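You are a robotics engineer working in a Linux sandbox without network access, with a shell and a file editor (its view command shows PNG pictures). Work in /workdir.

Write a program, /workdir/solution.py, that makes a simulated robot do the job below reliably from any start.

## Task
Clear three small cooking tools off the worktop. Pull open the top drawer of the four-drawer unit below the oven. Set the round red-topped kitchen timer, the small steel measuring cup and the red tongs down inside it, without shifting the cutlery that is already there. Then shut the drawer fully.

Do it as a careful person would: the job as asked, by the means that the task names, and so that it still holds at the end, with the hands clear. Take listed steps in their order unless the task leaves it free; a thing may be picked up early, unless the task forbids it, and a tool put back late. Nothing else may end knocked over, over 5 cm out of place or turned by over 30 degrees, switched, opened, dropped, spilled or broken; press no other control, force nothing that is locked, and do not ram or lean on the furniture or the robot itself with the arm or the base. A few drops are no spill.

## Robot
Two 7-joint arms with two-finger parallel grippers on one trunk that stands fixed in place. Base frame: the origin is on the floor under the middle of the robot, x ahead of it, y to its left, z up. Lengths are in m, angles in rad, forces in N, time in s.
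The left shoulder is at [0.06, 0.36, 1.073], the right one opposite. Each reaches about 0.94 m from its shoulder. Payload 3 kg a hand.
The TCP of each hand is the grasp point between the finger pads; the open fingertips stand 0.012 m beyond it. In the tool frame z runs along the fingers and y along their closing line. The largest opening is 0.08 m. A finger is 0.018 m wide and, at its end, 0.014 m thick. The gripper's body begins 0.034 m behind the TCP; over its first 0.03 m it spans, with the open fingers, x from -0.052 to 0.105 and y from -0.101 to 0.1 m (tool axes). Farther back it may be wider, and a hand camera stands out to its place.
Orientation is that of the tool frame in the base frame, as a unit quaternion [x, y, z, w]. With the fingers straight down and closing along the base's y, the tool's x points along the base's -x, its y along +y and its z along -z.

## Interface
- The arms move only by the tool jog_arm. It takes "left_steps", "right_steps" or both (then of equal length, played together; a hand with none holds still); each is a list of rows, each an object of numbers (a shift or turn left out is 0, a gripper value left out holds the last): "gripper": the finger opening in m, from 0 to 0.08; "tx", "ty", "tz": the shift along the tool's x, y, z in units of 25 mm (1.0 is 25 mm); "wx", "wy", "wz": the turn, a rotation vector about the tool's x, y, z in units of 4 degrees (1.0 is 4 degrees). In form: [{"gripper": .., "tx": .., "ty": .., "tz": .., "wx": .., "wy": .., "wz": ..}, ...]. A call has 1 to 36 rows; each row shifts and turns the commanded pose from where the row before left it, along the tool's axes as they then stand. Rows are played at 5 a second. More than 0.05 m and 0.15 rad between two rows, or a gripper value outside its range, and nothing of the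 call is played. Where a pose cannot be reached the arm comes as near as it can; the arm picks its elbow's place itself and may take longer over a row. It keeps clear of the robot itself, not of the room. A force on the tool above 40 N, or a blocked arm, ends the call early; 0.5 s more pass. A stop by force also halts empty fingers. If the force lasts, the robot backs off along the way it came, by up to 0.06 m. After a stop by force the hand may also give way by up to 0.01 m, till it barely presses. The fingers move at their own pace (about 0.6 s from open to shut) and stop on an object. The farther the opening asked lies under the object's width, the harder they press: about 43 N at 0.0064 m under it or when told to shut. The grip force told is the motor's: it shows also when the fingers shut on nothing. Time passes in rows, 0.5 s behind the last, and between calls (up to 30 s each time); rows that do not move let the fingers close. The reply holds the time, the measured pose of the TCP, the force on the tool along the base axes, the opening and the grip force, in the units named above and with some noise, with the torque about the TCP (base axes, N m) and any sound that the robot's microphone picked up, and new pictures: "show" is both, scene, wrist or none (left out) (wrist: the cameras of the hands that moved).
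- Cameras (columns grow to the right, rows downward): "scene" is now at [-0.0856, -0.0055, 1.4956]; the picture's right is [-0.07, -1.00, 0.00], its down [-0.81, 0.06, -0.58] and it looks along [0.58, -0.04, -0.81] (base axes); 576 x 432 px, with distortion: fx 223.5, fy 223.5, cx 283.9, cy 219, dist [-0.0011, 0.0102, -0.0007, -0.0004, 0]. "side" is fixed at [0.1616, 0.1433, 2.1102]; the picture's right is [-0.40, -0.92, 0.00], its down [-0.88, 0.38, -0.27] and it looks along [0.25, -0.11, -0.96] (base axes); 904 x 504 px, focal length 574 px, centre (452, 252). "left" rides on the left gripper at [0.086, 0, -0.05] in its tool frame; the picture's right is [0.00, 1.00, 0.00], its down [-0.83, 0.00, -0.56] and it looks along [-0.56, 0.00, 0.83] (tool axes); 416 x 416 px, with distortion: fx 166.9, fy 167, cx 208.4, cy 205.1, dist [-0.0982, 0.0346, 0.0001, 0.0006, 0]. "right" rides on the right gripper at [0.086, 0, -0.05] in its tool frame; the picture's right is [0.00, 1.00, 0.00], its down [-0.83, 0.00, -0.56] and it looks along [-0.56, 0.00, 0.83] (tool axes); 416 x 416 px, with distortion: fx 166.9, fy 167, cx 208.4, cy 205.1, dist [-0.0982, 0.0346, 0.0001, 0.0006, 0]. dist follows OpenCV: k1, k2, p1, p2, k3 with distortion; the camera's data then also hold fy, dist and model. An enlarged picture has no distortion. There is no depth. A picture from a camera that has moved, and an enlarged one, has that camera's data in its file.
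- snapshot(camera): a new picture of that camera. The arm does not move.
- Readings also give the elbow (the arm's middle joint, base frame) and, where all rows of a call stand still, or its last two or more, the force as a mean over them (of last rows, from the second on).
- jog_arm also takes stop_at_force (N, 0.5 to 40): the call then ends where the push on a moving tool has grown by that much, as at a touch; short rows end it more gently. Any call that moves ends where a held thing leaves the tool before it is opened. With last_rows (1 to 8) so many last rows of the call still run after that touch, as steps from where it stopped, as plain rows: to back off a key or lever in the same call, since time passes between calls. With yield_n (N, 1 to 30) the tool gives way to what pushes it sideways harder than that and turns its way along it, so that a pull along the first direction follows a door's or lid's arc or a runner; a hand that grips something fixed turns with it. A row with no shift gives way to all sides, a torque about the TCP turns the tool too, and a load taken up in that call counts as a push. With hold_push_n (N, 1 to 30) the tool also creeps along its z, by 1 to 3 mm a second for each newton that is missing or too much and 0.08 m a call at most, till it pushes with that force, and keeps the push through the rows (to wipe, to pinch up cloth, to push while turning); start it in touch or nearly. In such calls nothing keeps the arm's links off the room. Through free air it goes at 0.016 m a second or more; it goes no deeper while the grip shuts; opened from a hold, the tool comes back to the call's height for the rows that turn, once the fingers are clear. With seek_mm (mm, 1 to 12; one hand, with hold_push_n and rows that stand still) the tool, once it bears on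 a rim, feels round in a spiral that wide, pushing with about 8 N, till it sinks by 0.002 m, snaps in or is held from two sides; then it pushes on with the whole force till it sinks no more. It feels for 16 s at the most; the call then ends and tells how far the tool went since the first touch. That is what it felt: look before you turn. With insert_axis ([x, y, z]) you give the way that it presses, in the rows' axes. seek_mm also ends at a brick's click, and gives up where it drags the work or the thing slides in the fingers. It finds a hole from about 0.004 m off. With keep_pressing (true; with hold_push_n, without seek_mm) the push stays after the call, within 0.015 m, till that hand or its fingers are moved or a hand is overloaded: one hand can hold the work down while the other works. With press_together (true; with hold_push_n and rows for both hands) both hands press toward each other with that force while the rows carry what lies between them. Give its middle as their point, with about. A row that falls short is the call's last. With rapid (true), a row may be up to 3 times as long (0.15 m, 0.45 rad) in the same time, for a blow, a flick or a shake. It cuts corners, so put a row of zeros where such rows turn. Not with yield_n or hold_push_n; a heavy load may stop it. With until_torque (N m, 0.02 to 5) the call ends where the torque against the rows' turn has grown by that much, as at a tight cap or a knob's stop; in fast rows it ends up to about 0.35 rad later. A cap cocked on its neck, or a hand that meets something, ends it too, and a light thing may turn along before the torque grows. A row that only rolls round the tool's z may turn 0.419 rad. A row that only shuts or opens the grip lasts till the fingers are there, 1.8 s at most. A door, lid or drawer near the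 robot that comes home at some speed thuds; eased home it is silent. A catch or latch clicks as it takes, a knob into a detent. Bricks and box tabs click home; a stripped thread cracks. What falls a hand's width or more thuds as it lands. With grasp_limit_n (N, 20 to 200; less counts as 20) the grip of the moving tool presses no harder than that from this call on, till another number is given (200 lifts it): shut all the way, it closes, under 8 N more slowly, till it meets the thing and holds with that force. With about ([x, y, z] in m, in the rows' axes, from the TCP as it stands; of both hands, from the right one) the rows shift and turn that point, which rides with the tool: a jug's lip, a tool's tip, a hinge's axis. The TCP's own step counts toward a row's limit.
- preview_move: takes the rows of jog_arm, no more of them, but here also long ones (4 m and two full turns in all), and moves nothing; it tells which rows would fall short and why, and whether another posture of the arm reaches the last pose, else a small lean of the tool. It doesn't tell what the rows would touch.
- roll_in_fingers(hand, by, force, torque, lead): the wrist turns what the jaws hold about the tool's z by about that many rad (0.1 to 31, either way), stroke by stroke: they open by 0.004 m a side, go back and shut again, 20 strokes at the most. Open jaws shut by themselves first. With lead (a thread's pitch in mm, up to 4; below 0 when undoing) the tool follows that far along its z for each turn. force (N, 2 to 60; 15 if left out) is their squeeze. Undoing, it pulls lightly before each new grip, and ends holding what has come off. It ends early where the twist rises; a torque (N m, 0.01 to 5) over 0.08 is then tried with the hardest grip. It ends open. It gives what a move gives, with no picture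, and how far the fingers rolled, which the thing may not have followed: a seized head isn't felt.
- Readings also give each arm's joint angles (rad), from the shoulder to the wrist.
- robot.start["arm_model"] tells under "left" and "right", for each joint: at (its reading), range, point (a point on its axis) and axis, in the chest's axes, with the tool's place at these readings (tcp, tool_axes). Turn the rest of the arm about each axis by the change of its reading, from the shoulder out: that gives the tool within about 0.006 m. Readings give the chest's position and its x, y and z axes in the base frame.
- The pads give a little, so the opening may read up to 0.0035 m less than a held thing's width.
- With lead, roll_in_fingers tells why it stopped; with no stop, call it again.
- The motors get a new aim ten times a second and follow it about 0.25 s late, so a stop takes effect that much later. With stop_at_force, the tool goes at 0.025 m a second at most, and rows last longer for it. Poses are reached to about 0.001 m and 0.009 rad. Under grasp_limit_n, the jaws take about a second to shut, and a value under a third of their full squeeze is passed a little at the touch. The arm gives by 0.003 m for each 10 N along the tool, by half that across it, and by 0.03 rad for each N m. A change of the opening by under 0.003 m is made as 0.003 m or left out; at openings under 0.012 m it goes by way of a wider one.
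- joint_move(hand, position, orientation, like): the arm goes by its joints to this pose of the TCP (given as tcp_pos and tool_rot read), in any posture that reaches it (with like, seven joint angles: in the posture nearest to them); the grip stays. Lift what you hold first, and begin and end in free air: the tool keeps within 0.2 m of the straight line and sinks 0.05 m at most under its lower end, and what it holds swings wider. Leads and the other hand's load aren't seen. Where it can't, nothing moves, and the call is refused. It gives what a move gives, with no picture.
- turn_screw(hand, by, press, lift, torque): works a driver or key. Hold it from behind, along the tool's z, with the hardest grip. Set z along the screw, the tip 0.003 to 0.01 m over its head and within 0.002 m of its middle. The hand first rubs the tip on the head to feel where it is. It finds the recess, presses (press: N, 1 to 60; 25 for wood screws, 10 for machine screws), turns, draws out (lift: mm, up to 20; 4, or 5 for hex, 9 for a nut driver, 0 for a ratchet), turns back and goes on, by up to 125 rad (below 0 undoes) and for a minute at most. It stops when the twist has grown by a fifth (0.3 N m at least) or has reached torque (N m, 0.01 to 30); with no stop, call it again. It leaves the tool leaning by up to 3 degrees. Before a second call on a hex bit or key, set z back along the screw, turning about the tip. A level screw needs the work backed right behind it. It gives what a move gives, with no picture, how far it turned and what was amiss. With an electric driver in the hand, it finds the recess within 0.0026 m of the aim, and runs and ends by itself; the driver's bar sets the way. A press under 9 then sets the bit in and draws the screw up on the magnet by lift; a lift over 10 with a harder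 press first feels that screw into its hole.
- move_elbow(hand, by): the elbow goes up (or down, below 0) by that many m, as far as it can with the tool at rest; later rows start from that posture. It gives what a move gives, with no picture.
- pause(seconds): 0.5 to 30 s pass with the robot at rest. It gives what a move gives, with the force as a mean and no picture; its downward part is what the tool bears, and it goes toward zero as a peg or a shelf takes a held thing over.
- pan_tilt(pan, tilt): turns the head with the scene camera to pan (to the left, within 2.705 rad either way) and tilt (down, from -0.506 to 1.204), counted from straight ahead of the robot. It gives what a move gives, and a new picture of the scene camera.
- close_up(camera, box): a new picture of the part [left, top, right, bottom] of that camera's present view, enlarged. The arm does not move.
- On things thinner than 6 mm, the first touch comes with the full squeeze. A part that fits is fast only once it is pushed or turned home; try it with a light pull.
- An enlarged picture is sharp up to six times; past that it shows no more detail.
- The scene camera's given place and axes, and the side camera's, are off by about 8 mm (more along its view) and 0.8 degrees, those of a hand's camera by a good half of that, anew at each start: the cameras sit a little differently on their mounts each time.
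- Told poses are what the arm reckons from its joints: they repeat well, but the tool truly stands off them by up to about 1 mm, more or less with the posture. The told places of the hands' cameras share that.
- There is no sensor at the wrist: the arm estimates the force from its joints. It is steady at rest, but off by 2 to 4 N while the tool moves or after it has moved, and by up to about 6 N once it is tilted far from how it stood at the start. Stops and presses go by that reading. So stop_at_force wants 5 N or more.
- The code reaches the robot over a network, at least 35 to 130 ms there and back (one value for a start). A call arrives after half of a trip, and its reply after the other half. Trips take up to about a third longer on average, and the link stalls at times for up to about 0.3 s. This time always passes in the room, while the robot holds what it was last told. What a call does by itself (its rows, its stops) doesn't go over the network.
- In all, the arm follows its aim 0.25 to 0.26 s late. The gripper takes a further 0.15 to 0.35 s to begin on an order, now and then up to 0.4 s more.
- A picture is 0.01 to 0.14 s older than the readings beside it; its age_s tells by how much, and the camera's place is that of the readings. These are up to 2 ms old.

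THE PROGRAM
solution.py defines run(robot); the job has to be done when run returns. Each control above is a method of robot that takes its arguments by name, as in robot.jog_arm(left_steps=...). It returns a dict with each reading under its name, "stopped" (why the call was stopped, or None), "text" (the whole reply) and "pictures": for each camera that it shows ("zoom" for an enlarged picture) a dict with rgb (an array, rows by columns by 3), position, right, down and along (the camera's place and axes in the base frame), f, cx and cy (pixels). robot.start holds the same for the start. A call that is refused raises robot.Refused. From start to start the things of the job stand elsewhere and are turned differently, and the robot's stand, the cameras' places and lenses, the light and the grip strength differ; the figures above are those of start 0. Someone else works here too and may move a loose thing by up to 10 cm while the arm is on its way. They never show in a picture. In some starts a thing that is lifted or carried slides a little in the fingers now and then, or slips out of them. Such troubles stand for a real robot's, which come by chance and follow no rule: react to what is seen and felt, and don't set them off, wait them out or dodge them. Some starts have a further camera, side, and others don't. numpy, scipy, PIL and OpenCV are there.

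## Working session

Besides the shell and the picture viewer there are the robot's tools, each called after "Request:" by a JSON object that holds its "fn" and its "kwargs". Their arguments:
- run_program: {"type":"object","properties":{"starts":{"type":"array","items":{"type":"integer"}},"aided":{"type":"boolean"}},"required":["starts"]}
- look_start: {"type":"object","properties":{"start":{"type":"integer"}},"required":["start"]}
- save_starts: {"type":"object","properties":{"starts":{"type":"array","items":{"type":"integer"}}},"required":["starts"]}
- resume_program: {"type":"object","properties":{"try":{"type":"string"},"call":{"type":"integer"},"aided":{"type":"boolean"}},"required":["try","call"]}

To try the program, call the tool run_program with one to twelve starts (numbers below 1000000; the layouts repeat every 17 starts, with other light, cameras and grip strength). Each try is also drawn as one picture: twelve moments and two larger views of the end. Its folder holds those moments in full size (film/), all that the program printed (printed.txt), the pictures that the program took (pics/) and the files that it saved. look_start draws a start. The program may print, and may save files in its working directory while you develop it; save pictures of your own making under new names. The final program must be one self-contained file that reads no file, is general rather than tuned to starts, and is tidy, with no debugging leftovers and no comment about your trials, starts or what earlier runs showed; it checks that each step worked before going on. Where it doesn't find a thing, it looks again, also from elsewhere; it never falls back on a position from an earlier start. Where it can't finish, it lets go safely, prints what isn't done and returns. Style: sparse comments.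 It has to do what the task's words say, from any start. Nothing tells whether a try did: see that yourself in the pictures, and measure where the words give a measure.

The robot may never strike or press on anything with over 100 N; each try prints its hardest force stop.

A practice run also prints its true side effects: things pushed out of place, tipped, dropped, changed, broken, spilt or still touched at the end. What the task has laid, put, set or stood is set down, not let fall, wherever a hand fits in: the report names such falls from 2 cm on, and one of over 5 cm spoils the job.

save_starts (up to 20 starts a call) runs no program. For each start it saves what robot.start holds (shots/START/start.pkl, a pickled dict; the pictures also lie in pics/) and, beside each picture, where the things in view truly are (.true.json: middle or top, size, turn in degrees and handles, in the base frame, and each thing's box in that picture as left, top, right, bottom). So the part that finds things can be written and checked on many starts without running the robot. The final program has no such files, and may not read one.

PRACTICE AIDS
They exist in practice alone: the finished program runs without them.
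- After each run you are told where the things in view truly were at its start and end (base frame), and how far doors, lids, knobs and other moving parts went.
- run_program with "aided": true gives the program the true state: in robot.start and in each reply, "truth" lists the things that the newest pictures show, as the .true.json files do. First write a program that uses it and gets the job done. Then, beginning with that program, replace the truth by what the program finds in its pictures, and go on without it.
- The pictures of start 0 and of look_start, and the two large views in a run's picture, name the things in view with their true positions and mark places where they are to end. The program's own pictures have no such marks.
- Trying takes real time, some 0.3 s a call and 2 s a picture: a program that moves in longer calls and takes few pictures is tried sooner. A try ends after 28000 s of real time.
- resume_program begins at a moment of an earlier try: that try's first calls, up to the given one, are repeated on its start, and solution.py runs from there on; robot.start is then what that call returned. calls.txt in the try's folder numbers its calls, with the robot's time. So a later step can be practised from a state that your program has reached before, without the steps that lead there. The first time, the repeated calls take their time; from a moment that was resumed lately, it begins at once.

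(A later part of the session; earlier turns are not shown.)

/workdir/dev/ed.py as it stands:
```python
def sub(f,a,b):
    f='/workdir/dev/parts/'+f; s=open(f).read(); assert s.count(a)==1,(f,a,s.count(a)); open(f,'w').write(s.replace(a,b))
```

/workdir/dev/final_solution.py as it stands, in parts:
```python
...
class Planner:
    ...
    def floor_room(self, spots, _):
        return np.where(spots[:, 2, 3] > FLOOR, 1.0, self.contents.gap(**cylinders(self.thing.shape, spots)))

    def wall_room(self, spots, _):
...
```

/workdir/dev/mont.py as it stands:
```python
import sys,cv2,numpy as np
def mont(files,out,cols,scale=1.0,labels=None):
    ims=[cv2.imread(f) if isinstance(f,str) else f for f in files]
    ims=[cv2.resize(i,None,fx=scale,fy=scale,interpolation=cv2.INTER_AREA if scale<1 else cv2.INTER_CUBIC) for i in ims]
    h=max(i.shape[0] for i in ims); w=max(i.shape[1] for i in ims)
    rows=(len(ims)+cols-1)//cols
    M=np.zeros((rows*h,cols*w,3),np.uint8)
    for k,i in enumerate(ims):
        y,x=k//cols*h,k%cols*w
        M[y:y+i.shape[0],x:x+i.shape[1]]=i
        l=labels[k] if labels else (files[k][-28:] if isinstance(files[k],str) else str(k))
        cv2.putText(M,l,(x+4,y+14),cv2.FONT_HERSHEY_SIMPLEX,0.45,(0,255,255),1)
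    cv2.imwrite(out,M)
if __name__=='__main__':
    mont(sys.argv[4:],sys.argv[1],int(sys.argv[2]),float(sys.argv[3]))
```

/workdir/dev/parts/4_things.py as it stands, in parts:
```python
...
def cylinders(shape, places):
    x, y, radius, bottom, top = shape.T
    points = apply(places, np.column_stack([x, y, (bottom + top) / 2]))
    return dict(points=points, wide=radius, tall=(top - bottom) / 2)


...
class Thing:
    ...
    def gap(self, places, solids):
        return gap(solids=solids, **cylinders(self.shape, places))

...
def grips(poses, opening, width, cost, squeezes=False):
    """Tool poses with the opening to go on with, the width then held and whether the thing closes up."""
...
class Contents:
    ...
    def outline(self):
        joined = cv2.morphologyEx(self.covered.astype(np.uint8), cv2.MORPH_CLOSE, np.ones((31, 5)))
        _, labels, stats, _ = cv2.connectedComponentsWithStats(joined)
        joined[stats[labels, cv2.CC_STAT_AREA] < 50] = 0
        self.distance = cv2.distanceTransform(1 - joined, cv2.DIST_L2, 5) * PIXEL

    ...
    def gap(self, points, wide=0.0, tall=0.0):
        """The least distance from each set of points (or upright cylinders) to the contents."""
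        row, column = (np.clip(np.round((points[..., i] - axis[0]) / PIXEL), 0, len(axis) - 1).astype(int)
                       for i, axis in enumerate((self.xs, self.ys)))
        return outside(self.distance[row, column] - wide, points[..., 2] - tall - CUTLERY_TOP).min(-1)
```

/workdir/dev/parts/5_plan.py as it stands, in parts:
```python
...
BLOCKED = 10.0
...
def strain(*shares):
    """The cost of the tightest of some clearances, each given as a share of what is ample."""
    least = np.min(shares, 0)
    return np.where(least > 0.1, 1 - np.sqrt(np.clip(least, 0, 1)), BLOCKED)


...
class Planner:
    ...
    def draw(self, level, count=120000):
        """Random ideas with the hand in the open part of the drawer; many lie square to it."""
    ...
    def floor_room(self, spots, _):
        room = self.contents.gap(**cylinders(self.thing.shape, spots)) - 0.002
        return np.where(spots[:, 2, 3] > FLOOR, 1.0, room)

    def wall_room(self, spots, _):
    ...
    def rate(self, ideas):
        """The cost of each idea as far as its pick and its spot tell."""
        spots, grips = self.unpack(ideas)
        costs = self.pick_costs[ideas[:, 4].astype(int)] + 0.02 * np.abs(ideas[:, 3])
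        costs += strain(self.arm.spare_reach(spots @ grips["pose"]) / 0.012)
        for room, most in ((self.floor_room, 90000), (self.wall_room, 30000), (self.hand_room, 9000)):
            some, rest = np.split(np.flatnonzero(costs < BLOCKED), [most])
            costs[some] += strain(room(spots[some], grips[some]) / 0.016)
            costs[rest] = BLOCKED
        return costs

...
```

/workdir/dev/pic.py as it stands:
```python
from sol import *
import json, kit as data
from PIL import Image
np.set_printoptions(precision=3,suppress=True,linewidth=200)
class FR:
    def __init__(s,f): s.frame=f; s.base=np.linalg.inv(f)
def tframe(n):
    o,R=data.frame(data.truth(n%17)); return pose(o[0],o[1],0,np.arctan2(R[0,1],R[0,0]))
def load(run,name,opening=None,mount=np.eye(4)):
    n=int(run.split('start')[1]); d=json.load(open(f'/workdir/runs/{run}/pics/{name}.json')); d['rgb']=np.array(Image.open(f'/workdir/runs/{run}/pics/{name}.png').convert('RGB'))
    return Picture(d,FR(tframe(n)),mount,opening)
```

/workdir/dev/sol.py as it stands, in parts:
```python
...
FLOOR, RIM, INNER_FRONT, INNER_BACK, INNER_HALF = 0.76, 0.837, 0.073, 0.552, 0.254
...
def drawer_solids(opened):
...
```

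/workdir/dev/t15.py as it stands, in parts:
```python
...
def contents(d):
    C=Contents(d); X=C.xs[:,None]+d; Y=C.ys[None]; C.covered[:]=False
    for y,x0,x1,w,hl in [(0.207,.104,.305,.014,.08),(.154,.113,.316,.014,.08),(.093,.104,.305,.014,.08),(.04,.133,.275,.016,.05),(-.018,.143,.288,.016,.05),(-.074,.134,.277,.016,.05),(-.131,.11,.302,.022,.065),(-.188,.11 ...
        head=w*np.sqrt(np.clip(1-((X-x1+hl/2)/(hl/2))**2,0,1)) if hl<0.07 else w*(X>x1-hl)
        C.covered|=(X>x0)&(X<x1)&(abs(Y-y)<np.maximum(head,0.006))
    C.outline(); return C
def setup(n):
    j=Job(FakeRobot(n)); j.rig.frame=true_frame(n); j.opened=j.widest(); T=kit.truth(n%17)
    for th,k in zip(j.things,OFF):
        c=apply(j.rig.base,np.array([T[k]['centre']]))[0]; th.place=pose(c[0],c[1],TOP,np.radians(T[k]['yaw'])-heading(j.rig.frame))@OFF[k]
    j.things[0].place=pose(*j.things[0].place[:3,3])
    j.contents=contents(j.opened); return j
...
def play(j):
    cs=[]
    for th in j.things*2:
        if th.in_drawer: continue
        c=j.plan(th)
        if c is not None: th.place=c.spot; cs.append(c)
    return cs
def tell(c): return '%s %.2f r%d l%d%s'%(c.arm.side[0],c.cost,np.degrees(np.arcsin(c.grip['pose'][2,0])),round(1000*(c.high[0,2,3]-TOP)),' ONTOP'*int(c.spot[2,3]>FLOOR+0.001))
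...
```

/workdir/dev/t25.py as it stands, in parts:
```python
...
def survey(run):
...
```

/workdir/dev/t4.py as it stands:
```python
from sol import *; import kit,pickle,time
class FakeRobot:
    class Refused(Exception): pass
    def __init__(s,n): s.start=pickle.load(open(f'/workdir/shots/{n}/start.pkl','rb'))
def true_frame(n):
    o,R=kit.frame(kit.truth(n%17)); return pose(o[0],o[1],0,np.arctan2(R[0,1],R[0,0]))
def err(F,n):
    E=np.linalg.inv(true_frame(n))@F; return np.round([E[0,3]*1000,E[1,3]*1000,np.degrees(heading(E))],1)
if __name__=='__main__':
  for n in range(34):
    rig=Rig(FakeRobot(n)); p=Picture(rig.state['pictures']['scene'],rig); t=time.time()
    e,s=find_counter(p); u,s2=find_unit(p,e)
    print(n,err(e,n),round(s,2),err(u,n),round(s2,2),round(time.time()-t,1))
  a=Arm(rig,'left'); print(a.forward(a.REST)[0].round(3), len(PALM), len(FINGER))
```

```bash
cd /workdir/dev; cat parts/6_job.py
```

```text
@dataclass(eq=False)
class Hold:
    """A part by which the drawer can be taken."""
    grips: np.ndarray  # tool poses at the shut drawer
    thickness: float
    approach: float
    wrists: tuple      # wrist angles to start the search for postures from


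def handle():
    y, tilt, turn, lean = grid([-0.03, 0, 0.03], np.radians([-72, -77, -82, -87]), [-np.pi / 2, np.pi / 2],
                               np.radians([-45, -35, -25, -15, -5, 5]))
    return Hold(pose(0.0, y, BAR_HEIGHTS[0], 0, tilt) @ tool(0, 0, 0, turn, lean), 0.013, 0.05, (-2.0, 0.0, 2.0))


def front_panel():
    y, turn, lean = grid(spread(0.24, 0.04), [-np.pi / 2, np.pi / 2], np.radians([-12, 0]))
    return Hold(tool((FACE + PANEL_BACK) / 2, y, PANEL_TOP - 0.011, turn, lean), PANEL_BACK - FACE, 0.06, (0.0,))


class Job:
    def __init__(self, robot):
        self.rig = Rig(robot)
        self.arms = [Arm(self.rig, "left"), Arm(self.rig, "right")]
        self.things = [timer(), cup(), tongs()]
        self.pools = {thing: [] for thing in self.things}
        self.opened = 0.0
        self.contents = None

    def furniture(self, opened):
        return np.vstack([WORKTOP, drawer_solids(opened), bar_solid(opened), SURROUNDINGS])

    def solids(self, opened=None):
        """What an arm has to keep clear of on its way."""
        opened = self.opened if opened is None else opened
        loose = [box(0.03, 0.4, 0.1, 0.9, TOP, TOP + 0.06) if thing.place is None else thing.solids(thing.place)
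                 for thing in self.things if not thing.in_drawer]
        inside = box(INNER_FRONT + 0.01 - opened, 0.1, -INNER_HALF, INNER_HALF, FLOOR, FLOOR + 0.06)
        return np.vstack([self.furniture(opened), inside, *loose])

    def fold_arms(self):
        for arm in self.arms:
            arm.grip(0.08)
            arm.move(shifted(arm.at, z=max(0.0, 1.25 - arm.at[2, 3])))
            arm.swing(arm.REST)

    def park(self, arm):
        arm.travel(arm.REST, self.solids())

    def use(self, arm, joints):
        """Bring one arm to a posture, with the other out of its way."""
        for other in self.arms:
            if other is not arm:
                self.park(other)
        arm.travel(joints, self.solids())

    # Looking

    def find_kitchen(self):
        x, y, turn = grid(spread(0.03, 0.005), spread(1.0, 0.01), np.radians(spread(2, 1)))
        for pan, tilt in ((0.1, 0.75), (0.7, 0.75), (-0.6, 0.75), (0.3, 0.55), (-0.2, 0.95)):
            whole = Picture(self.rig.call("pan_tilt", pan=pan, tilt=tilt)["pictures"]["scene"], self.rig)
            unit, _ = max((find_unit(whole, line @ pose(yaw=turn) @ pose(x, y)) for line in find_counter(whole)),
                          key=lambda found: found[1])
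            close = self.rig.zoom("scene", whole, apply(unit, box_edges(0, 0, -0.35, 0.35, 0.35, 0.95)))
            unit, score = find_unit(close, unit @ nudges(0.02, 0.03, 2, 11))
            print("  kitchen", round(score, 2))
            if score > 0.4:
                self.rig.frame = unit
                return
        raise Trouble("the drawer unit was not found")

    def view(self, target, eye, leeway):
        """Bring a hand's camera near the eye point, facing the target; returns that arm."""
        draws = self.rig.random.uniform(-1, 1, (6, 20000))
        offsets = draws[:3].T * np.abs(draws[:3].T) * leeway
        poses = tool(0, 0, 0, np.pi * draws[3], 0.15 + 0.45 * draws[4], 0.4 * draws[5])
        poses[:, :3, 3] = eye + offsets - poses[:, :3, :3] @ CAMERA[:3, 3]
        sight = target - eye - offsets
        off = np.arccos((sight * (poses[:, :3, :3] @ SIGHT)).sum(1) / np.linalg.norm(sight, axis=1) * 0.999)
        costs = 2 * off ** 2 + 5 * np.linalg.norm(offsets, axis=1) + 0.5 * (1 + poses[:, 2, 2])
        options = []
        for arm in self.arms:
            some = np.flatnonzero((off < 0.4) & (arm.spare_reach(poses) > 0.012))
            if len(some):
                ranks = np.unique((np.linspace(0, 1, 250) ** 2 * (len(some) - 1)).astype(int))
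                some = some[np.argsort(costs[some])[ranks]]
                joints, slack = arm.postures(poses[some])
                cost = costs[some] + 0.08 * np.abs(joints - arm.joints).max(1) + 0.25 * (arm.side == "right")
                good = (slack > 0.15) & (arm.free(joints, self.solids()) > 0.04)
                options += [(c, arm, q) for c, q in zip(cost[good], joints[good])]
        if not options:
            raise Trouble("no hand can get a view of that place")
        _, arm, joints = min(options, key=lambda option: option[0])
        self.use(arm, joints)
        if arm.width < 0.07:
            arm.grip(0.08)
        return arm

    def calibrate(self, arm):
        shots = [self.rig.robot.start["pictures"][arm.side],
                 self.rig.call("snapshot", camera=arm.side)["pictures"][arm.side]]
        mount, score = find_mount([Picture(shot, self.rig) for shot in shots])
        print("  mount", arm.side, round(score, 2))
        if score > 0.55:
            arm.mount = mount

    def measure_unit(self):
        """Sharpen the kitchen frame with a hand's camera: first the worktop's edge, then the handles."""
        rough, pairs = self.rig.frame, edge_pairs(np.arange(0, 0.8, 0.01), (0.001, 0.002, 0.004))
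        for x in (-0.15, -0.19, -0.12):
            pictures = []
            for y in (0.6, 0.15):
                arm = self.view(np.array([EDGE, y, UNDER]), np.array([x, y, 1.15]), [0.07, 0.45, 0.05])
                pictures.append(arm.picture(box_edges(-0.1, 0.1, y - 0.2, y + 0.2, UNDER, UNDER)))
            fix, edge = refine_unit(pictures, pairs, 0.045, 0, 3)
            self.rig.frame = rough @ fix
            handles = arm.picture(box_edges(0, 0, -0.16, 0.16, 0.6, 0.85))
            fix, bars = refine_unit([handles], bar_end_pairs(), 0, 0.045, 0)
            print("  unit", round(edge, 2), round(bars, 2))
            if edge > 0.15 and bars > 0.4:
                self.rig.frame = self.rig.frame @ fix
                return
            self.rig.frame = rough
        raise Trouble("the drawer unit could not be made out")

    def look(self, target, half, height):
        """An enlarged picture of the square round the target, from above it."""
        eye, leeway = target + [0, 0, height], [0.25, 0.3, 0.04]
        if target[2] < UNDER:
            eye[0], eye[2], leeway[0] = min(eye[0] - 0.06, -0.13), 1.1, 0.08
        return self.view(target, eye, leeway).picture(target + box_edges(-half, half, -half, half, 0, 0.05))

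    def look_for(self, thing, centre, half, height):
        """The thing's pose near the centre, or None. Other things seen on the worktop are noted."""
        picture = self.look(centre, half, height)
        for other in self.things:
            if other is not thing and centre[2] > UNDER and not other.in_drawer:
                if other.place is None or other.is_gone(picture):
                    place = other.find(picture, centre, half + 0.05)
                    other.place = other.place if place is None else place
        return thing.find(picture, centre, half + 0.05)

    def sightings(self, thing):
        """Where the thing was last, and then wherever a look round shows it."""
        if thing.place is not None:
            yield thing.place
        spots = [(0.11, 0.3, TOP), (0.11, 0.62, TOP), (0.2, 0.46, TOP), (0.12, 0.05, TOP)]
        spots += [(-0.12, y, FLOOR) for y in (0.12, -0.12) if self.contents]
        spots += [(0.12, 0.85, TOP), (0.28, 0.28, TOP), (0.02, 0.5, TOP)]
        for spot in np.array(spots):
            with contextlib.suppress(Trouble):
                place = self.look_for(thing, spot, 0.26, 0.36)
                if place is not None:
                    yield place

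    def confirm(self, thing, place):
        """Make sure of the thing's place from close by."""
        for _ in range(2):
            middle = thing.middle(place)
            place = self.look_for(thing, middle, 0.18, 0.25)
            if place is None:
                break
            if np.linalg.norm(thing.middle(place) - middle) < 0.04:
                thing.place = place
                return True
        return False

    def locate(self, thing):
        for place in self.sightings(thing):
            with contextlib.suppress(Trouble):
                if self.confirm(thing, place):
                    return True
        print(f"Could not see {thing.name} anywhere.")
        return False

    def survey_drawer(self):
        self.contents = Contents(self.opened)

        def look_in(x, y):
            arm = self.view(np.array([x, y, FLOOR]), np.array([min(x, -0.17), y, 1.13]), [0.06, 0.3, 0.04])
            self.contents.add(arm.picture(box_edges(INNER_FRONT - self.opened, 0.1, y - 0.14, y + 0.14, FLOOR, FLOOR)))

        for y in (0.12, -0.12):
            look_in(min(0.31 - self.opened, -0.06), y)
        for _ in range(2):
            unseen = self.contents.unseen()
            print("  unseen", len(unseen))
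            if len(unseen) > 1200:
                with contextlib.suppress(Trouble):
                    look_in(*unseen[np.linalg.norm(unseen - np.median(unseen, 0), axis=1).argmin(), :2])

    # Putting things away

    def carries(self, thing, present):
        """Ways onto the drawer's bare floor or, with no room there, onto the cutlery."""
        others = np.vstack([NOTHING, *(other.solids(other.place) for other in present if other is not thing)])
        planners = [Planner(arm, thing, self.furniture(self.opened), others, self.contents) for arm in self.arms]
        for level in (FLOOR, FLOOR + 0.011):
            self.pools[thing] = [carry for planner in planners for carry in planner.carries(level, self.pools[thing])]
            if self.pools[thing]:
                break
        return self.pools[thing]

    def plan(self, thing):
        """The next carry of this thing, chosen so that the things after it still find room."""
        present = [other for other in self.things if other.place is not None]
        pools = [self.carries(thing, present)]
        if not pools[0]:
            return None
        stored = [other for other in present if other.in_drawer]
        pools += filter(None, [self.carries(later, stored) for later in present if later not in (thing, *stored)])
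        print("  plan", [len(p) for p in pools], [c.arm.side[0] + "%.2f" % c.cost for c in best_together(pools)])
        return best_together(pools)[0]

    def pick(self, carry, watch):
        arm, thing = carry.arm, carry.thing
        hold = thing.place @ carry.grip["pose"]
        for back in (APPROACH, 0.04, 0.02, 0.0):
            goal = backed(hold, back)
            if back < APPROACH:
                arm.jog(goal, step=0.01, stop_at_force=8)
            if watch and thing.is_gone(arm.snapshot()):
                raise Moved(f"{thing.name} had been moved")
            if back < APPROACH and distance(arm.at, goal) > 0.006:
                raise Trouble(f"the hand met something on its way to {thing.name}")
        if abs(arm.grip(0) - carry.grip["width"]) > 0.005 or not arm.loaded:
            raise Trouble(f"the fingers missed {thing.name}")

    def lower(self, carry, level):
        """Let the held thing straight down till it stands, at the latest just under that level."""
        arm = carry.arm
        lowest = shifted(arm.at, z=level - 0.003 - (arm.at @ np.linalg.inv(carry.grip["pose"]))[2, 3])
        for force in (6, 8):
            if arm.loaded and arm.at[2, 3] - lowest[2, 3] > 0.008:
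                arm.jog(lowest, step=0.003, stop_at_force=force)
        print("  down", round(arm.at[2, 3] - lowest[2, 3] - 0.003, 4), arm.width)

    def bring(self, carry):
        arm = carry.arm
        high, low = carry.high @ carry.grip["pose"], carry.low @ carry.grip["pose"]
        arm.move(high[0], step=0.012)
        arm.move(*high[1:], step=0.03, turn=0.12)
        arm.move(shifted(low[0], z=0.02), step=0.014)
        arm.move(low[0], low[-1], step=0.008, turn=0.04, stop_at_force=12)
        self.lower(carry, carry.spot[2, 3])
        if not arm.loaded:
            raise Trouble(f"{carry.thing.name} slipped from the fingers")

    def recover(self, carry):
        """Take a thing that is still held back to where it lay, and note where it is left."""
        arm, thing, grip = carry.arm, carry.thing, carry.grip["pose"]
        arm.grip(0)
        if arm.loaded:
            way = between(np.concatenate([[thing.place], carry.high, carry.low]) @ grip, 0.02, 0.1)
            arm.jog(*way[1:max(distance(way, arm.at).argmin(), 2)][::-1])
        place = arm.at @ np.linalg.inv(grip)
        x, y, z = thing.middle(place)
        thing.place = thing.place_at(x, y, TOP if x > EDGE and z > UNDER else FLOOR, heading(place))
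        self.lower(carry, thing.place[2, 3])

    def let_go(self, arm, opening):
        arm.grip(opening)
        back = backed(arm.at, 0.05)
        arm.jog(back, step=0.012, stop_at_force=15)
        arm.jog(shifted(back, z=max(1.0 - back[2, 3], 0)), step=0.012)

    def stow(self, carry, watch):
        arm, thing, grip = carry.arm, carry.thing, carry.grip
        print("  grip", thing.name, arm.side, grip["pose"][:3, 3].round(3), "rise", round(float(np.degrees(np.arcsin(grip["pose"][2, 0])))),
              "to", (carry.spot[:3, 3] + [self.opened, 0, 0]).round(3), round(np.degrees(heading(carry.spot))), "lift", round(carry.high[0, 2, 3] - TOP, 3),
              "in", round(float(distance(carry.low[0], carry.low[-1])), 3))
        grip["cost"] += 0.3  # should it fail, other grips come first
        self.use(arm, carry.joints)
        arm.grip(grip["opening"])
        places = np.array([thing.place, *carry.high, carry.low[0], carry.low[-1], carry.spot])
        if not arm.can_go(*places @ grip["pose"], carry.away[-1]):
            raise Trouble(f"the arm can't carry {thing.name} that way")
        try:
            self.pick(carry, watch)
            try:
                self.bring(carry)
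            except Trouble:
                self.recover(carry)
                raise
        except Trouble:
            self.let_go(arm, grip["opening"])
            raise
        thing.place = carry.spot
        arm.grip(grip["opening"])
        arm.move(*carry.away[-2:], step=0.014)

    def put_away(self, thing):
        """Keep at it till the thing is seen in the drawer."""
        doubted = None
        for _ in range(7):
            try:
                if not self.locate(thing):
                    break
                if thing.in_drawer:
                    thing.stored = True
                    break
                carry = self.plan(thing)
                if carry is None:
                    print(f"Found no way to carry {thing.name} into the drawer.")
                    break
                self.stow(carry, watch=doubted is None or distance(doubted, thing.place) > 0.008)
                thing.stored = not thing.is_gone(self.look(thing.middle(thing.place), 0.16, 0.3))
                if thing.stored:
                    return
            except Trouble as trouble:
                print(f"Trying again: {trouble}.")
                doubted = thing.place if isinstance(trouble, Moved) else None
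        if thing.in_drawer:
            self.survey_drawer()

    # The drawer

    def slides(self, hold, end):
        """Ways for an arm to take the drawer by the hold and slide it till it is open by end, best first."""
        backs = np.linspace(0, hold.approach, 4)
        stages = [(self.opened, b) for b in backs[::-1]] + [(d, 0.0) for d in np.linspace(self.opened, end, 7)[1:]]
        stages += [(end, b) for b in backs[1:]]
        paths = np.stack([backed(shifted(hold.grips, x=-d), b) for d, b in stages], 1)
        room = np.min([gap(apply(paths[:, i], PALM), self.solids(d)) for i, (d, _) in enumerate(stages)], 0)
        options = []
        for arm in self.arms:
            keep = np.flatnonzero((room > 0.005) & (arm.spare_reach(paths).min(1) > 0.003))
            if not len(keep):
                continue
            joints, slack = arm.postures(paths[keep, 0], hold.wrists)
            along, later = arm.follow(joints, paths[keep, 1:])
            links = np.min([arm.link_gap(along[:, i], self.solids(d)) for i, (d, _) in enumerate(stages[1:])], 0)
            own = arm.stand_gap(paths[keep], 0.05).min(1)
            shares = np.minimum([np.minimum(slack, later) / 0.45, room[keep] / 0.014, links / 0.07, own / 0.05], 1)
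            merit = shares.min(0) + 0.1 * shares.mean(0) - 0.3 * np.abs(hold.grips[keep, 1, 3])
            options += [(merit[i], arm, joints[i], hold.grips[keep[i]]) for i in np.flatnonzero(shares.min(0) > 0.15)]
        return [option[1:] for option in sorted(options, key=lambda option: -option[0])]

    def draw_along(self, arm, grip, end):
        """Slide the gripped drawer, slowly where its catch lets go and takes; returns how far it is open then."""
        def opened():
            return max(grip[0, 3] - arm.at[0, 3], 0.001)

        if self.opened < CATCH < end:
            arm.jog(shifted(grip, x=-CATCH), step=0.002)
        arm.jog(shifted(grip, x=-max(end, CATCH)), step=0.01, stop_at_force=25)
        for force in (12, 18):
            if end == 0 and opened() < CATCH + 0.01:
                if arm.jog(shifted(grip, x=0.012), step=0.002, stop_at_force=force) and opened() < 0.006:
                    return 0.0
        return opened()

    def slide_with(self, hold, end, arm, joints, grip):
        self.use(arm, joints)
        start, goal = shifted(grip, x=-self.opened), shifted(grip, x=-end)
        if not arm.can_go(start, goal, backed(goal, hold.approach)):
            raise Trouble("the arm can't slide the drawer that way")
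        arm.grip(hold.thickness + 0.028)
        try:
            arm.move(start, step=0.01, stop_at_force=15)
            if abs(arm.grip(0) - hold.thickness) > 0.006:
                raise Trouble("the fingers missed the drawer")
            self.opened = self.draw_along(arm, grip, end)
            print("  slid", arm.side, round(grip[0, 3] - arm.at[0, 3], 4), arm.width)
            if abs(arm.width - hold.thickness) > 0.006:
                raise Trouble("the drawer slipped from the fingers")
        finally:
            arm.grip(hold.thickness + 0.028)
            arm.move(backed(arm.at, hold.approach))
        if abs(self.opened - end) > min(end, 0.025):
            raise Trouble("the drawer stopped short")

    def slide(self, hold, end):
        """Slide the drawer till it is open by end; False if that does not work."""
        for attempt in range(4):
            options = self.slides(hold, end)
            if not options:
                break
            try:
                self.slide_with(hold, end, *options[attempt ** 2 % len(options)])
                return True
            except Trouble as trouble:
                print(f"Trying again: {trouble}.")
        return False

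    def widest(self):
        """How far the drawer can come out before it meets the robot's stand."""
        front = np.vstack([box_edges(*drawer_solids(0)[0, :6], 0.01), box_edges(*bar_solid(0.007)[0, :6], 0.01)])
        steps = np.arange(0, TRAVEL - 0.006, 0.002)
        room = gap(apply(self.rig.frame @ pose(x=-steps), front), np.vstack([ROBOT_TABLE, ROBOT_COLUMNS]))
        return steps[np.minimum.accumulate(room) > 0.008].max(initial=0.0)

    def open_drawer(self):
        """The handle leaves the hand no room near the robot, so the rest of the way it takes the front panel."""
        if not self.slide(handle(), AJAR):
            raise Trouble("the drawer could not be opened")
        for end in np.arange(self.widest(), AJAR, -0.04):
            if end < self.opened + 0.02 or self.slide(front_panel(), end) or self.slide(handle(), end):
                break

    def shut_drawer(self):
        if self.opened > AJAR + 0.02:
            self.slide(front_panel(), AJAR)
        if self.opened > 0:
            self.slide(handle(), 0.0)

    def do(self):
        self.fold_arms()
        self.find_kitchen()
        for arm in self.arms:
            self.calibrate(arm)
        self.measure_unit()
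        for thing in self.things:
            self.locate(thing)
        try:
            self.open_drawer()
            self.survey_drawer()
            for thing in self.things * 2:
                if not thing.stored:
                    self.put_away(thing)
        finally:
            self.shut_drawer()
            for arm in self.arms:
                self.park(arm)

    def left_undone(self):
        undone = [f"{thing.name} not seen in the drawer" for thing in self.things if not thing.stored]
        return undone + ["the drawer not shut"] * (self.opened > 0)


def run(robot):
    job = Job(robot)
    try:
        job.do()
    except Trouble as trouble:
        print(f"Stopped: {trouble}.")
    undone = job.left_undone()
    print(f"Not done: {', '.join(undone)}." if undone else "All three are in the drawer and it is shut.")
```

View /workdir/dev/m3.png

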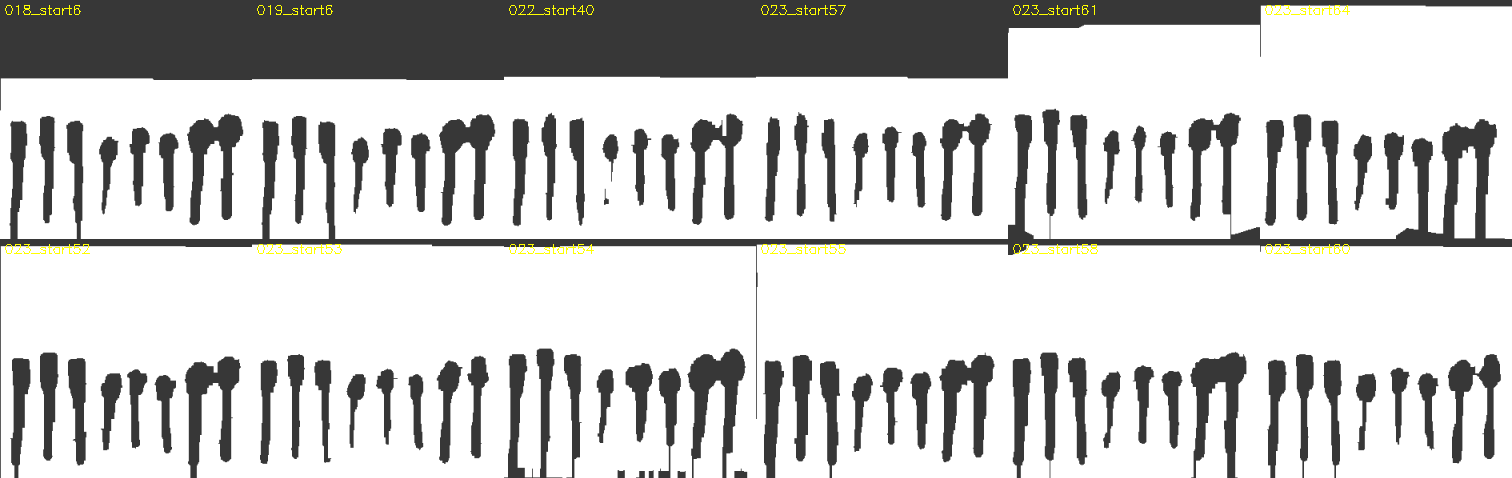

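```bash
cd /workdir/dev; ls ../ ; ls ../runs 2>/dev/null | tail -30; cat t25.py; cat t15.py; cat summ.py
```

```text
dev
pics
runs
shots
solution.py
start0
018_start6
018_start9
019_start6
020_start34
020_start36
020_start37
020_start38
020_start39
020_start41
020_start42
020_start45
020_start46
020_start47
021_start41
022_start34
022_start40
022_start41
022_start48
022_start49
022_start50
023_start52
023_start53
023_start54
023_start55
023_start56
023_start57
023_start58
023_start60
023_start61
023_start64
from pic import *
import sys
import glob,os,re
from mont import mont
def survey(run):
    L=open(f'/workdir/runs/{run}/log.txt').read()
    d=[float(x) for x in re.findall(r'slid \w+ (\S+)',L)][1]; a=int(re.findall(r'#(\d+)   slid',L)[1]); b=int(re.findall(r'#(\d+)   unseen',L)[-1])
    calls=[l.split() for l in open(f'/workdir/runs/{run}/calls.txt')]
    ups=[int(c[0]) for c in calls if c[-1]=='close_up']; zs=sorted(os.path.basename(f)[:-4] for f in glob.glob(f'/workdir/runs/{run}/pics/*_zoom.png'))
    C=Contents(d)
    for u,z in zip(ups,zs):
        if a<u<=b: C.add(load(run,z,0.08))
    return C,d
if __name__=='__main__':
  ims=[];R=sys.argv[1:]
  for run in R:
    C,d=survey(run); m=C.distance==0; ends=[]
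    for y in (0.207,.154,.093,.04,-.018,-.074,-.131,-.188):
        r=np.flatnonzero(m[:,abs(C.ys-y)<0.016].any(1)); ends.append(round(float(C.xs[r[0]]+d),3))
    print(run,ends); ims.append(cv2.cvtColor((255-m[::-1,::-1]*200).astype(np.uint8),8))
  mont(ims,'m3.png',6,0.8,R)
from t4 import *
from mont import mont
import sys, sol
np.set_printoptions(precision=2,suppress=True,linewidth=200)
OFF={'kitchen timer':pose(),'measuring cup':pose(-0.0435),'tongs':pose(-0.136,-0.015)}
def contents(d):
    C=Contents(d); X=C.xs[:,None]+d; Y=C.ys[None]; C.covered[:]=False
    for y,x0,x1,w,hl in [(0.207,.104,.305,.014,.08),(.154,.113,.316,.014,.08),(.093,.104,.305,.014,.08),(.04,.133,.275,.016,.05),(-.018,.143,.288,.016,.05),(-.074,.134,.277,.016,.05),(-.131,.11,.302,.022,.065),(-.188,.119,.313,.022,.065)]:
        head=w*np.sqrt(np.clip(1-((X-x1+hl/2)/(hl/2))**2,0,1)) if hl<0.07 else w*(X>x1-hl)
        C.covered|=(X>x0)&(X<x1)&(abs(Y-y)<np.maximum(head,0.006))
    C.outline(); return C
def setup(n):
    j=Job(FakeRobot(n)); j.rig.frame=true_frame(n); j.opened=j.widest(); T=kit.truth(n%17)
    for th,k in zip(j.things,OFF):
        c=apply(j.rig.base,np.array([T[k]['centre']]))[0]; th.place=pose(c[0],c[1],TOP,np.radians(T[k]['yaw'])-heading(j.rig.frame))@OFF[k]
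    j.things[0].place=pose(*j.things[0].place[:3,3])
    j.contents=contents(j.opened); return j
def draw(j,cs):
    im=np.full((420,420,3),255,np.uint8)
    px=lambda p:(int(210-p[1]*700),int(400-(p[0]+j.opened-0.03)*700))
    C=j.contents; 
    for r,c in zip(*np.nonzero(C.covered)): cv2.circle(im,px((C.xs[r],C.ys[c])),1,(150,150,150),-1)
    cv2.rectangle(im,px((INNER_FRONT-j.opened,-INNER_HALF)),px((INNER_BACK-j.opened,INNER_HALF)),(0,0,0),1); cv2.line(im,px((EDGE,-1)),px((EDGE,1)),(255,0,0),1)
    for c,col in zip(cs,[(0,0,255),(0,160,0),(200,0,200)]):
        for P,w in ((c.spot,2),(c.low[0],1)):
            for p,r in zip(apply(P,c.thing.shape[:,:3]*[1,1,0]),c.thing.shape[:,2]): cv2.circle(im,px(p),int(r*700),col,w)
        for p in hand_points(c.spot@c.grip['pose'],c.grip['opening']):
            if p[2]<0.83: cv2.circle(im,px(p),1,col,-1)
    return im
def play(j):
    cs=[]
    for th in j.things*2:
        if th.in_drawer: continue
        c=j.plan(th)
        if c is not None: th.place=c.spot; cs.append(c)
    return cs
def tell(c): return '%s %.2f r%d l%d%s'%(c.arm.side[0],c.cost,np.degrees(np.arcsin(c.grip['pose'][2,0])),round(1000*(c.high[0,2,3]-TOP)),' ONTOP'*int(c.spot[2,3]>FLOOR+0.001))
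if __name__=='__main__':
  ims=[];L=[]; sol.print=lambda *a:None
  for n in map(int,sys.argv[2:]):
    j=setup(n); t=time.time(); cs=play(j)
    print(n,'d %.3f'%j.opened,[tell(c) for c in cs],[len(p) for p in j.pools.values()],'%.1fs'%(time.time()-t),flush=True)
    ims.append(draw(j,cs)); L.append(str(n))
  mont(ims,sys.argv[1],5,0.7,L)
import sys,glob,re
for d in sorted(sum([glob.glob(f'/workdir/runs/{a}*') for a in sys.argv[1:]],[]),key=lambda d:(d.split('/')[-1][:3],int(d.split('start')[1]))):
    try: L=open(d+'/log.txt').read().split('\n')
    except Exception: continue
    g=lambda k:[l.split(k)[1].strip() for l in L if k in l]
    print('==',d.split('/')[-1],'k',g('  kitchen '),'m',[x.split()[1] for x in g('  mount ')],'u',g('  unit '),'err',g('frame error'),'cpu',g('  cpu'),'slid',[x.split()[1] for x in g('  slid ')],'down',[x.split()[0] for x in g('  down ')])
    for l in L:
        if '  grip ' in l: print('    ',re.sub(r'\s+',' ',l.split('grip the ')[1]))
        elif any(k in l for k in('CUTLERY','REFUSED','CRASH','SOUND','PREVIEW','Trying','Stopped','Not done','Could not','Error')) or ('STOP' in l and 'left the tool' not in l) or ('TRUE' in l and float(l.split('tilt')[1])>2): print('  !',l[:150])
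```

```bash
cd /workdir/dev; python3 summ.py 018_start6 019_start6 022_start40 023_start57 023_start64 023_start61; timeout 500 python3 t15.py m1.png 6 13 10
```

```text
== 018_start6 k ['0.95'] m ['0.78', '0.91'] u ['0.35 0.62'] err ['[-0.33   1.677] 0.06'] cpu ['81'] slid ['0.168', '0.3316', '0.1716', '0.0011'] down ['0.0008', '0.0002', '-0.0023']
     timer left [0. 0. 0.04] rise 42 to [0.117 0.014 0.76 ] -145 lift 0.035 in 0.0
     measuring cup left [0.11 0. 0.05] rise 15 to [0.337 0.025 0.76 ] 178 lift 0.035 in 0.056
  ! 223.2 #122   CUTLERY MOVED ('teaspoon', -4) [0.    0.006 0.   ]
     tongs left [ 0.237 -0.031 0.027] rise 15 to [ 0.185 -0.057 0.771] 93 lift 0.035 in 0.0
  ! 275.1 #149   TRUE tongs [0.16  0.081 0.778] yaw 94 tilt 5
== 019_start6 k ['0.94'] m ['0.78', '0.91'] u ['0.35 0.63'] err ['[-0.349  1.654] 0.08'] cpu ['68'] slid ['0.1685', '0.3299', '0.1715', '0.0016'] down ['0.0002', '-0.0012', '0.001']
     timer left [0. 0. 0.038] rise 30 to [ 0.118 -0.039 0.76 ] -10 lift 0.035 in 0.0
     measuring cup left [0.092 0. 0.05 ] rise 30 to [ 0.334 -0.063 0.76 ] -178 lift 0.035 in 0.055
     tongs left [ 0.155 -0.022 0.02 ] rise 0 to [0.232 0.227 0.771] -90 lift 0.035 in 0.0
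== 022_start40 k ['0.93'] m ['0.86', '0.92'] u ['0.34 0.7'] err ['[ 0.607 -2.899] 0.06'] cpu ['46'] slid ['0.1695', '0.3352', '0.1713', '0.0012'] down ['0.0005', '-0.0005', '0.001']
     timer left [0. 0. 0.038] rise 30 to [ 0.121 -0.041 0.76 ] 1 lift 0.035 in 0.0
     measuring cup left [0.092 0. 0.05 ] rise 30 to [ 0.336 -0.056 0.76 ] -170 lift 0.035 in 0.052
     tongs left [0.125 0.019 0.02 ] rise 15 to [0.091 0.095 0.76 ] 3 lift 0.035 in 0.084
  ! 262.5 #154   CUTLERY MOVED ('fork', -2) [ 0.001 -0.008  0.   ]
== 023_start57 k ['0.92'] m ['0.83', '0.91'] u ['0.36 0.64'] err ['[-0.346 -1.42 ] -0.00'] cpu ['160'] slid ['0.1716', '0.334', '0.1724', '0.0009'] down ['0.0', '-0.0018', '-0.0018']
     timer left [0. 0. 0.035] rise -15 to [0.125 0.014 0.76 ] -15 lift 0.035 in 0.0
     measuring cup left [0.11 0. 0.05] rise 30 to [ 0.336 -0.065 0.76 ] -153 lift 0.035 in 0.053
     tongs left [ 0.155 -0.022 0.02 ] rise 15 to [ 0.197 -0.032 0.771] 98 lift 0.035 in 0.0
  ! 310.1 #145 Trying again: the tongs had been moved.
     tongs left [ 0.237 -0.031 0.027] rise 0 to [0.214 0.196 0.771] -85 lift 0.035 in 0.0
== 023_start61 k ['0.9'] m ['0.87', '0.92'] u ['0.31 0.75'] err ['[0.047 2.067] -0.10'] cpu ['154'] slid ['0.1709', '0.4289', '0.1705', '0.0028'] down ['0.0008', '-0.0006', '0.0004']
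     timer left [0. 0. 0.04] rise 42 to [ 0.116 -0.041 0.76 ] 166 lift 0.055 in 0.0
     measuring cup left [0.072 0. 0.05 ] rise 0 to [0.375 0.175 0.76 ] -134 lift 0.055 in 0.0
  ! 241.6 #103 Trying again: the measuring cup had been moved.
     measuring cup left [0.072 0. 0.05 ] rise 15 to [0.377 0.121 0.76 ] 167 lift 0.055 in 0.0
     tongs right [0.04 0. 0.018] rise 15 to [0.305 0.004 0.76 ] -56 lift 0.035 in 0.068
== 023_start64 k ['0.96'] m ['0.88', '0.9'] u ['0.35 0.61'] err ['[-1.749 -1.35 ] 0.08'] cpu ['130'] slid ['0.1708', '0.4664', '0.1716', '-0.002'] down ['0.0015', '0.0006', '0.002']
     timer left [0. 0. 0.042] rise 54 to [0.411 0.148 0.76 ] 34 lift 0.055 in 0.0
     measuring cup left [-0.037 0. 0.043] rise 35 to [ 0.368 -0.016 0.76 ] -103 lift 0.055 in 0.0
     tongs right [0.04 0. 0.018] rise 30 to [0.239 0.072 0.76 ] -3 lift 0.035 in 0.054
  ! 365.9 #176   CUTLERY MOVED ('fork', -2) [0.    0.007 0.   ]
6 d 0.334 ['l 1.51 r41 l35', 'l 0.14 r14 l35', 'l 3.45 r14 l35 ONTOP'] [9, 60, 49] 22.9s
13 d 0.468 ['l 0.48 r53 l55', 'l 0.66 r35 l55', 'r 0.44 r-14 l35'] [60, 45, 48] 14.9s
10 d 0.434 ['l 0.36 r30 l55', 'l 0.12 r0 l55', 'r 0.24 r14 l35'] [120, 60, 46] 17.4s
```

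View /workdir/dev/m1.png

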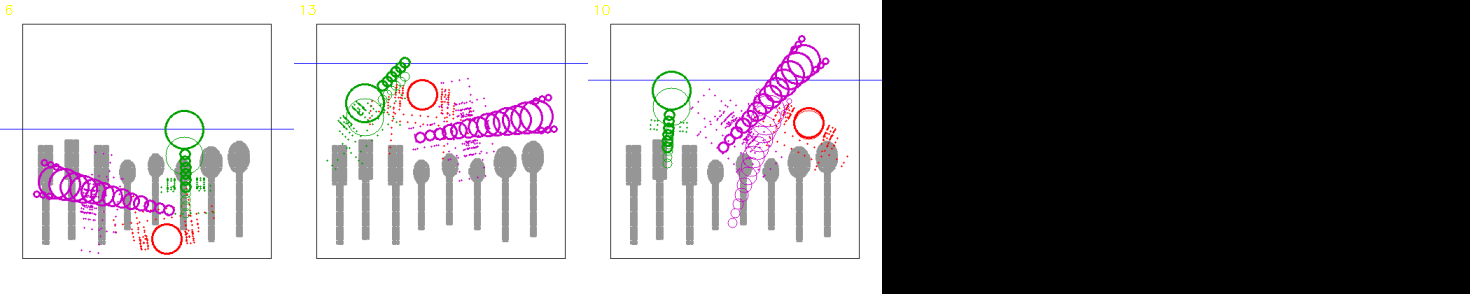

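```bash
cd /workdir/dev; cat > e.py <<'EOF'
from ed import sub
sub('4_things.py','''        joined = cv2.morphologyEx(self.covered.astype(np.uint8), cv2.MORPH_CLOSE, np.ones((31, 5)))
''','''        padded = np.pad(self.covered, 16).astype(np.uint8)
        joined = cv2.morphologyEx(padded, cv2.MORPH_CLOSE, np.ones((31, 5)))[16:-16, 16:-16]
''')
sub('5_plan.py','''        room = self.contents.gap(**cylinders(self.thing.shape, spots)) - 0.002
        return np.where(spots[:, 2, 3] > FLOOR, 1.0, room)
''','''        return np.where(spots[:, 2, 3] > FLOOR, 1.0, self.contents.gap(**cylinders(self.thing.shape, spots)))
''')
sub('5_plan.py','''        for room, most in ((self.floor_room, 90000), (self.wall_room, 30000), (self.hand_room, 9000)):
            some, rest = np.split(np.flatnonzero(costs < BLOCKED), [most])
            costs[some] += strain(room(spots[some], grips[some]) / 0.016)
''','''        for room, weight, most in ((self.floor_room, 2, 90000), (self.wall_room, 1, 30000), (self.hand_room, 1, 9000)):
            some, rest = np.split(np.flatnonzero(costs < BLOCKED), [most])
            costs[some] += weight * strain(room(spots[some], grips[some]) / 0.016)
''')
EOF
python3 e.py; ./build.sh; cat > t26.py <<'EOF'
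from t15 import *
import t25
sol.print=lambda *a:None
ims=[];L=[]
for run in sys.argv[1:]:
    n=int(run.split('start')[1]); j=setup(n); C,d=t25.survey(run); j.contents=C; j.opened=d
    cs=play(j)
    print(run,'d %.3f'%d,[tell(c) for c in cs],[len(p) for p in j.pools.values()],[round(float(C.gap(**cylinders(c.thing.shape,c.spot[None]))[0]),4) for c in cs],[round(float(c.thing.gap(c.spot[None],drawer_solids(d))[0]),4) for c in cs],flush=True)
    ims.append(draw(j,cs)); L.append(run)
mont(ims,'m1.png',5,0.7,L)
EOF
timeout 560 python3 t26.py 018_start6 019_start6 022_start40 023_start57 023_start64
```

```text
018_start6 d 0.332 ['l 1.11 r41 l35', 'l 0.14 r14 l35', 'l 3.61 r14 l35 ONTOP'] [47, 60, 11] [0.0122, 0.0161, -0.011] [0.0094, 0.1347, 0.0571]
019_start6 d 0.330 ['l 1.04 r41 l35', 'l 0.19 r29 l35', 'l 3.52 r0 l35 ONTOP'] [46, 60, 15] [0.0131, 0.0156, -0.011] [0.0095, 0.1342, 0.0599]Traceback (most recent call last):
  File "/workdir/dev/t26.py", line 6, in <module>
    n=int(run.split('start')[1]); j=setup(n); C,d=t25.survey(run); j.contents=C; j.opened=d
                                    ~~~~~^^^
  File "/workdir/dev/t15.py", line 13, in setup
    j=Job(FakeRobot(n)); j.rig.frame=true_frame(n); j.opened=j.widest(); T=kit.truth(n%17)
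          ~~~~~~~~~^^^
  File "/workdir/dev/t4.py", line 4, in __init__
    def __init__(s,n): s.start=pickle.load(open(f'/workdir/shots/{n}/start.pkl','rb'))
                                           ~~~~^^^^^^^^^^^^^^^^^^^^^^^^^^^^^^^^^^^^^^
FileNotFoundError: [Errno 2] No such file or directory: '/workdir/shots/40/start.pkl'
```

View /workdir/dev/m1.png

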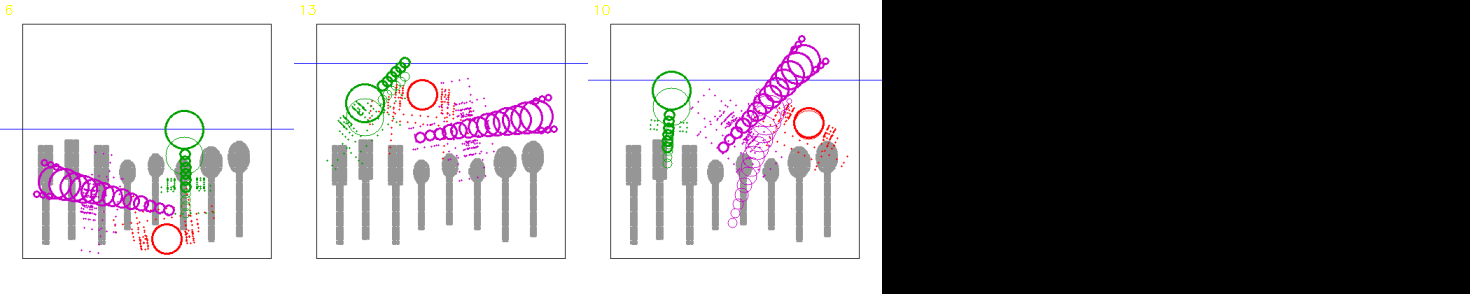

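```bash
cd /workdir/dev; sed -i 's/j=setup(n);/j=setup(n%17);/' t26.py; timeout 560 python3 t26.py 018_start6 022_start40 023_start57 023_start64 023_start61
```

```text
018_start6 d 0.332 ['l 1.11 r41 l35', 'l 0.14 r14 l35', 'l 3.61 r14 l35 ONTOP'] [47, 60, 11] [0.0122, 0.0161, -0.011] [0.0094, 0.1347, 0.0571]
022_start40 d 0.335 ['l 0.64 r41 l35', 'l 0.22 r29 l35', 'l 3.50 r0 l35 ONTOP'] [60, 60, 60] [0.0158, 0.0153, -0.011] [0.0127, 0.117, 0.0396]
023_start57 d 0.334 ['l 0.72 r41 l35', 'l 0.28 r29 l35', 'l 3.52 r0 l35 ONTOP'] [60, 60, 41] [0.0164, 0.0147, -0.011] [0.0111, 0.1478, 0.0722]
023_start64 d 0.466 ['l 0.84 r53 l55', 'l 0.99 r35 l55', 'r 0.19 r14 l35'] [60, 8, 6] [0.0496, 0.033, 0.0192] [0.1381, 0.061, 0.0122]
023_start61 d 0.429 ['l 0.41 r42 l55', 'l 0.11 r0 l55', 'r 1.08 r14 l35'] [120, 60, 5] [0.0161, 0.026, 0.0106] [0.0149, 0.0976, 0.0144]
```

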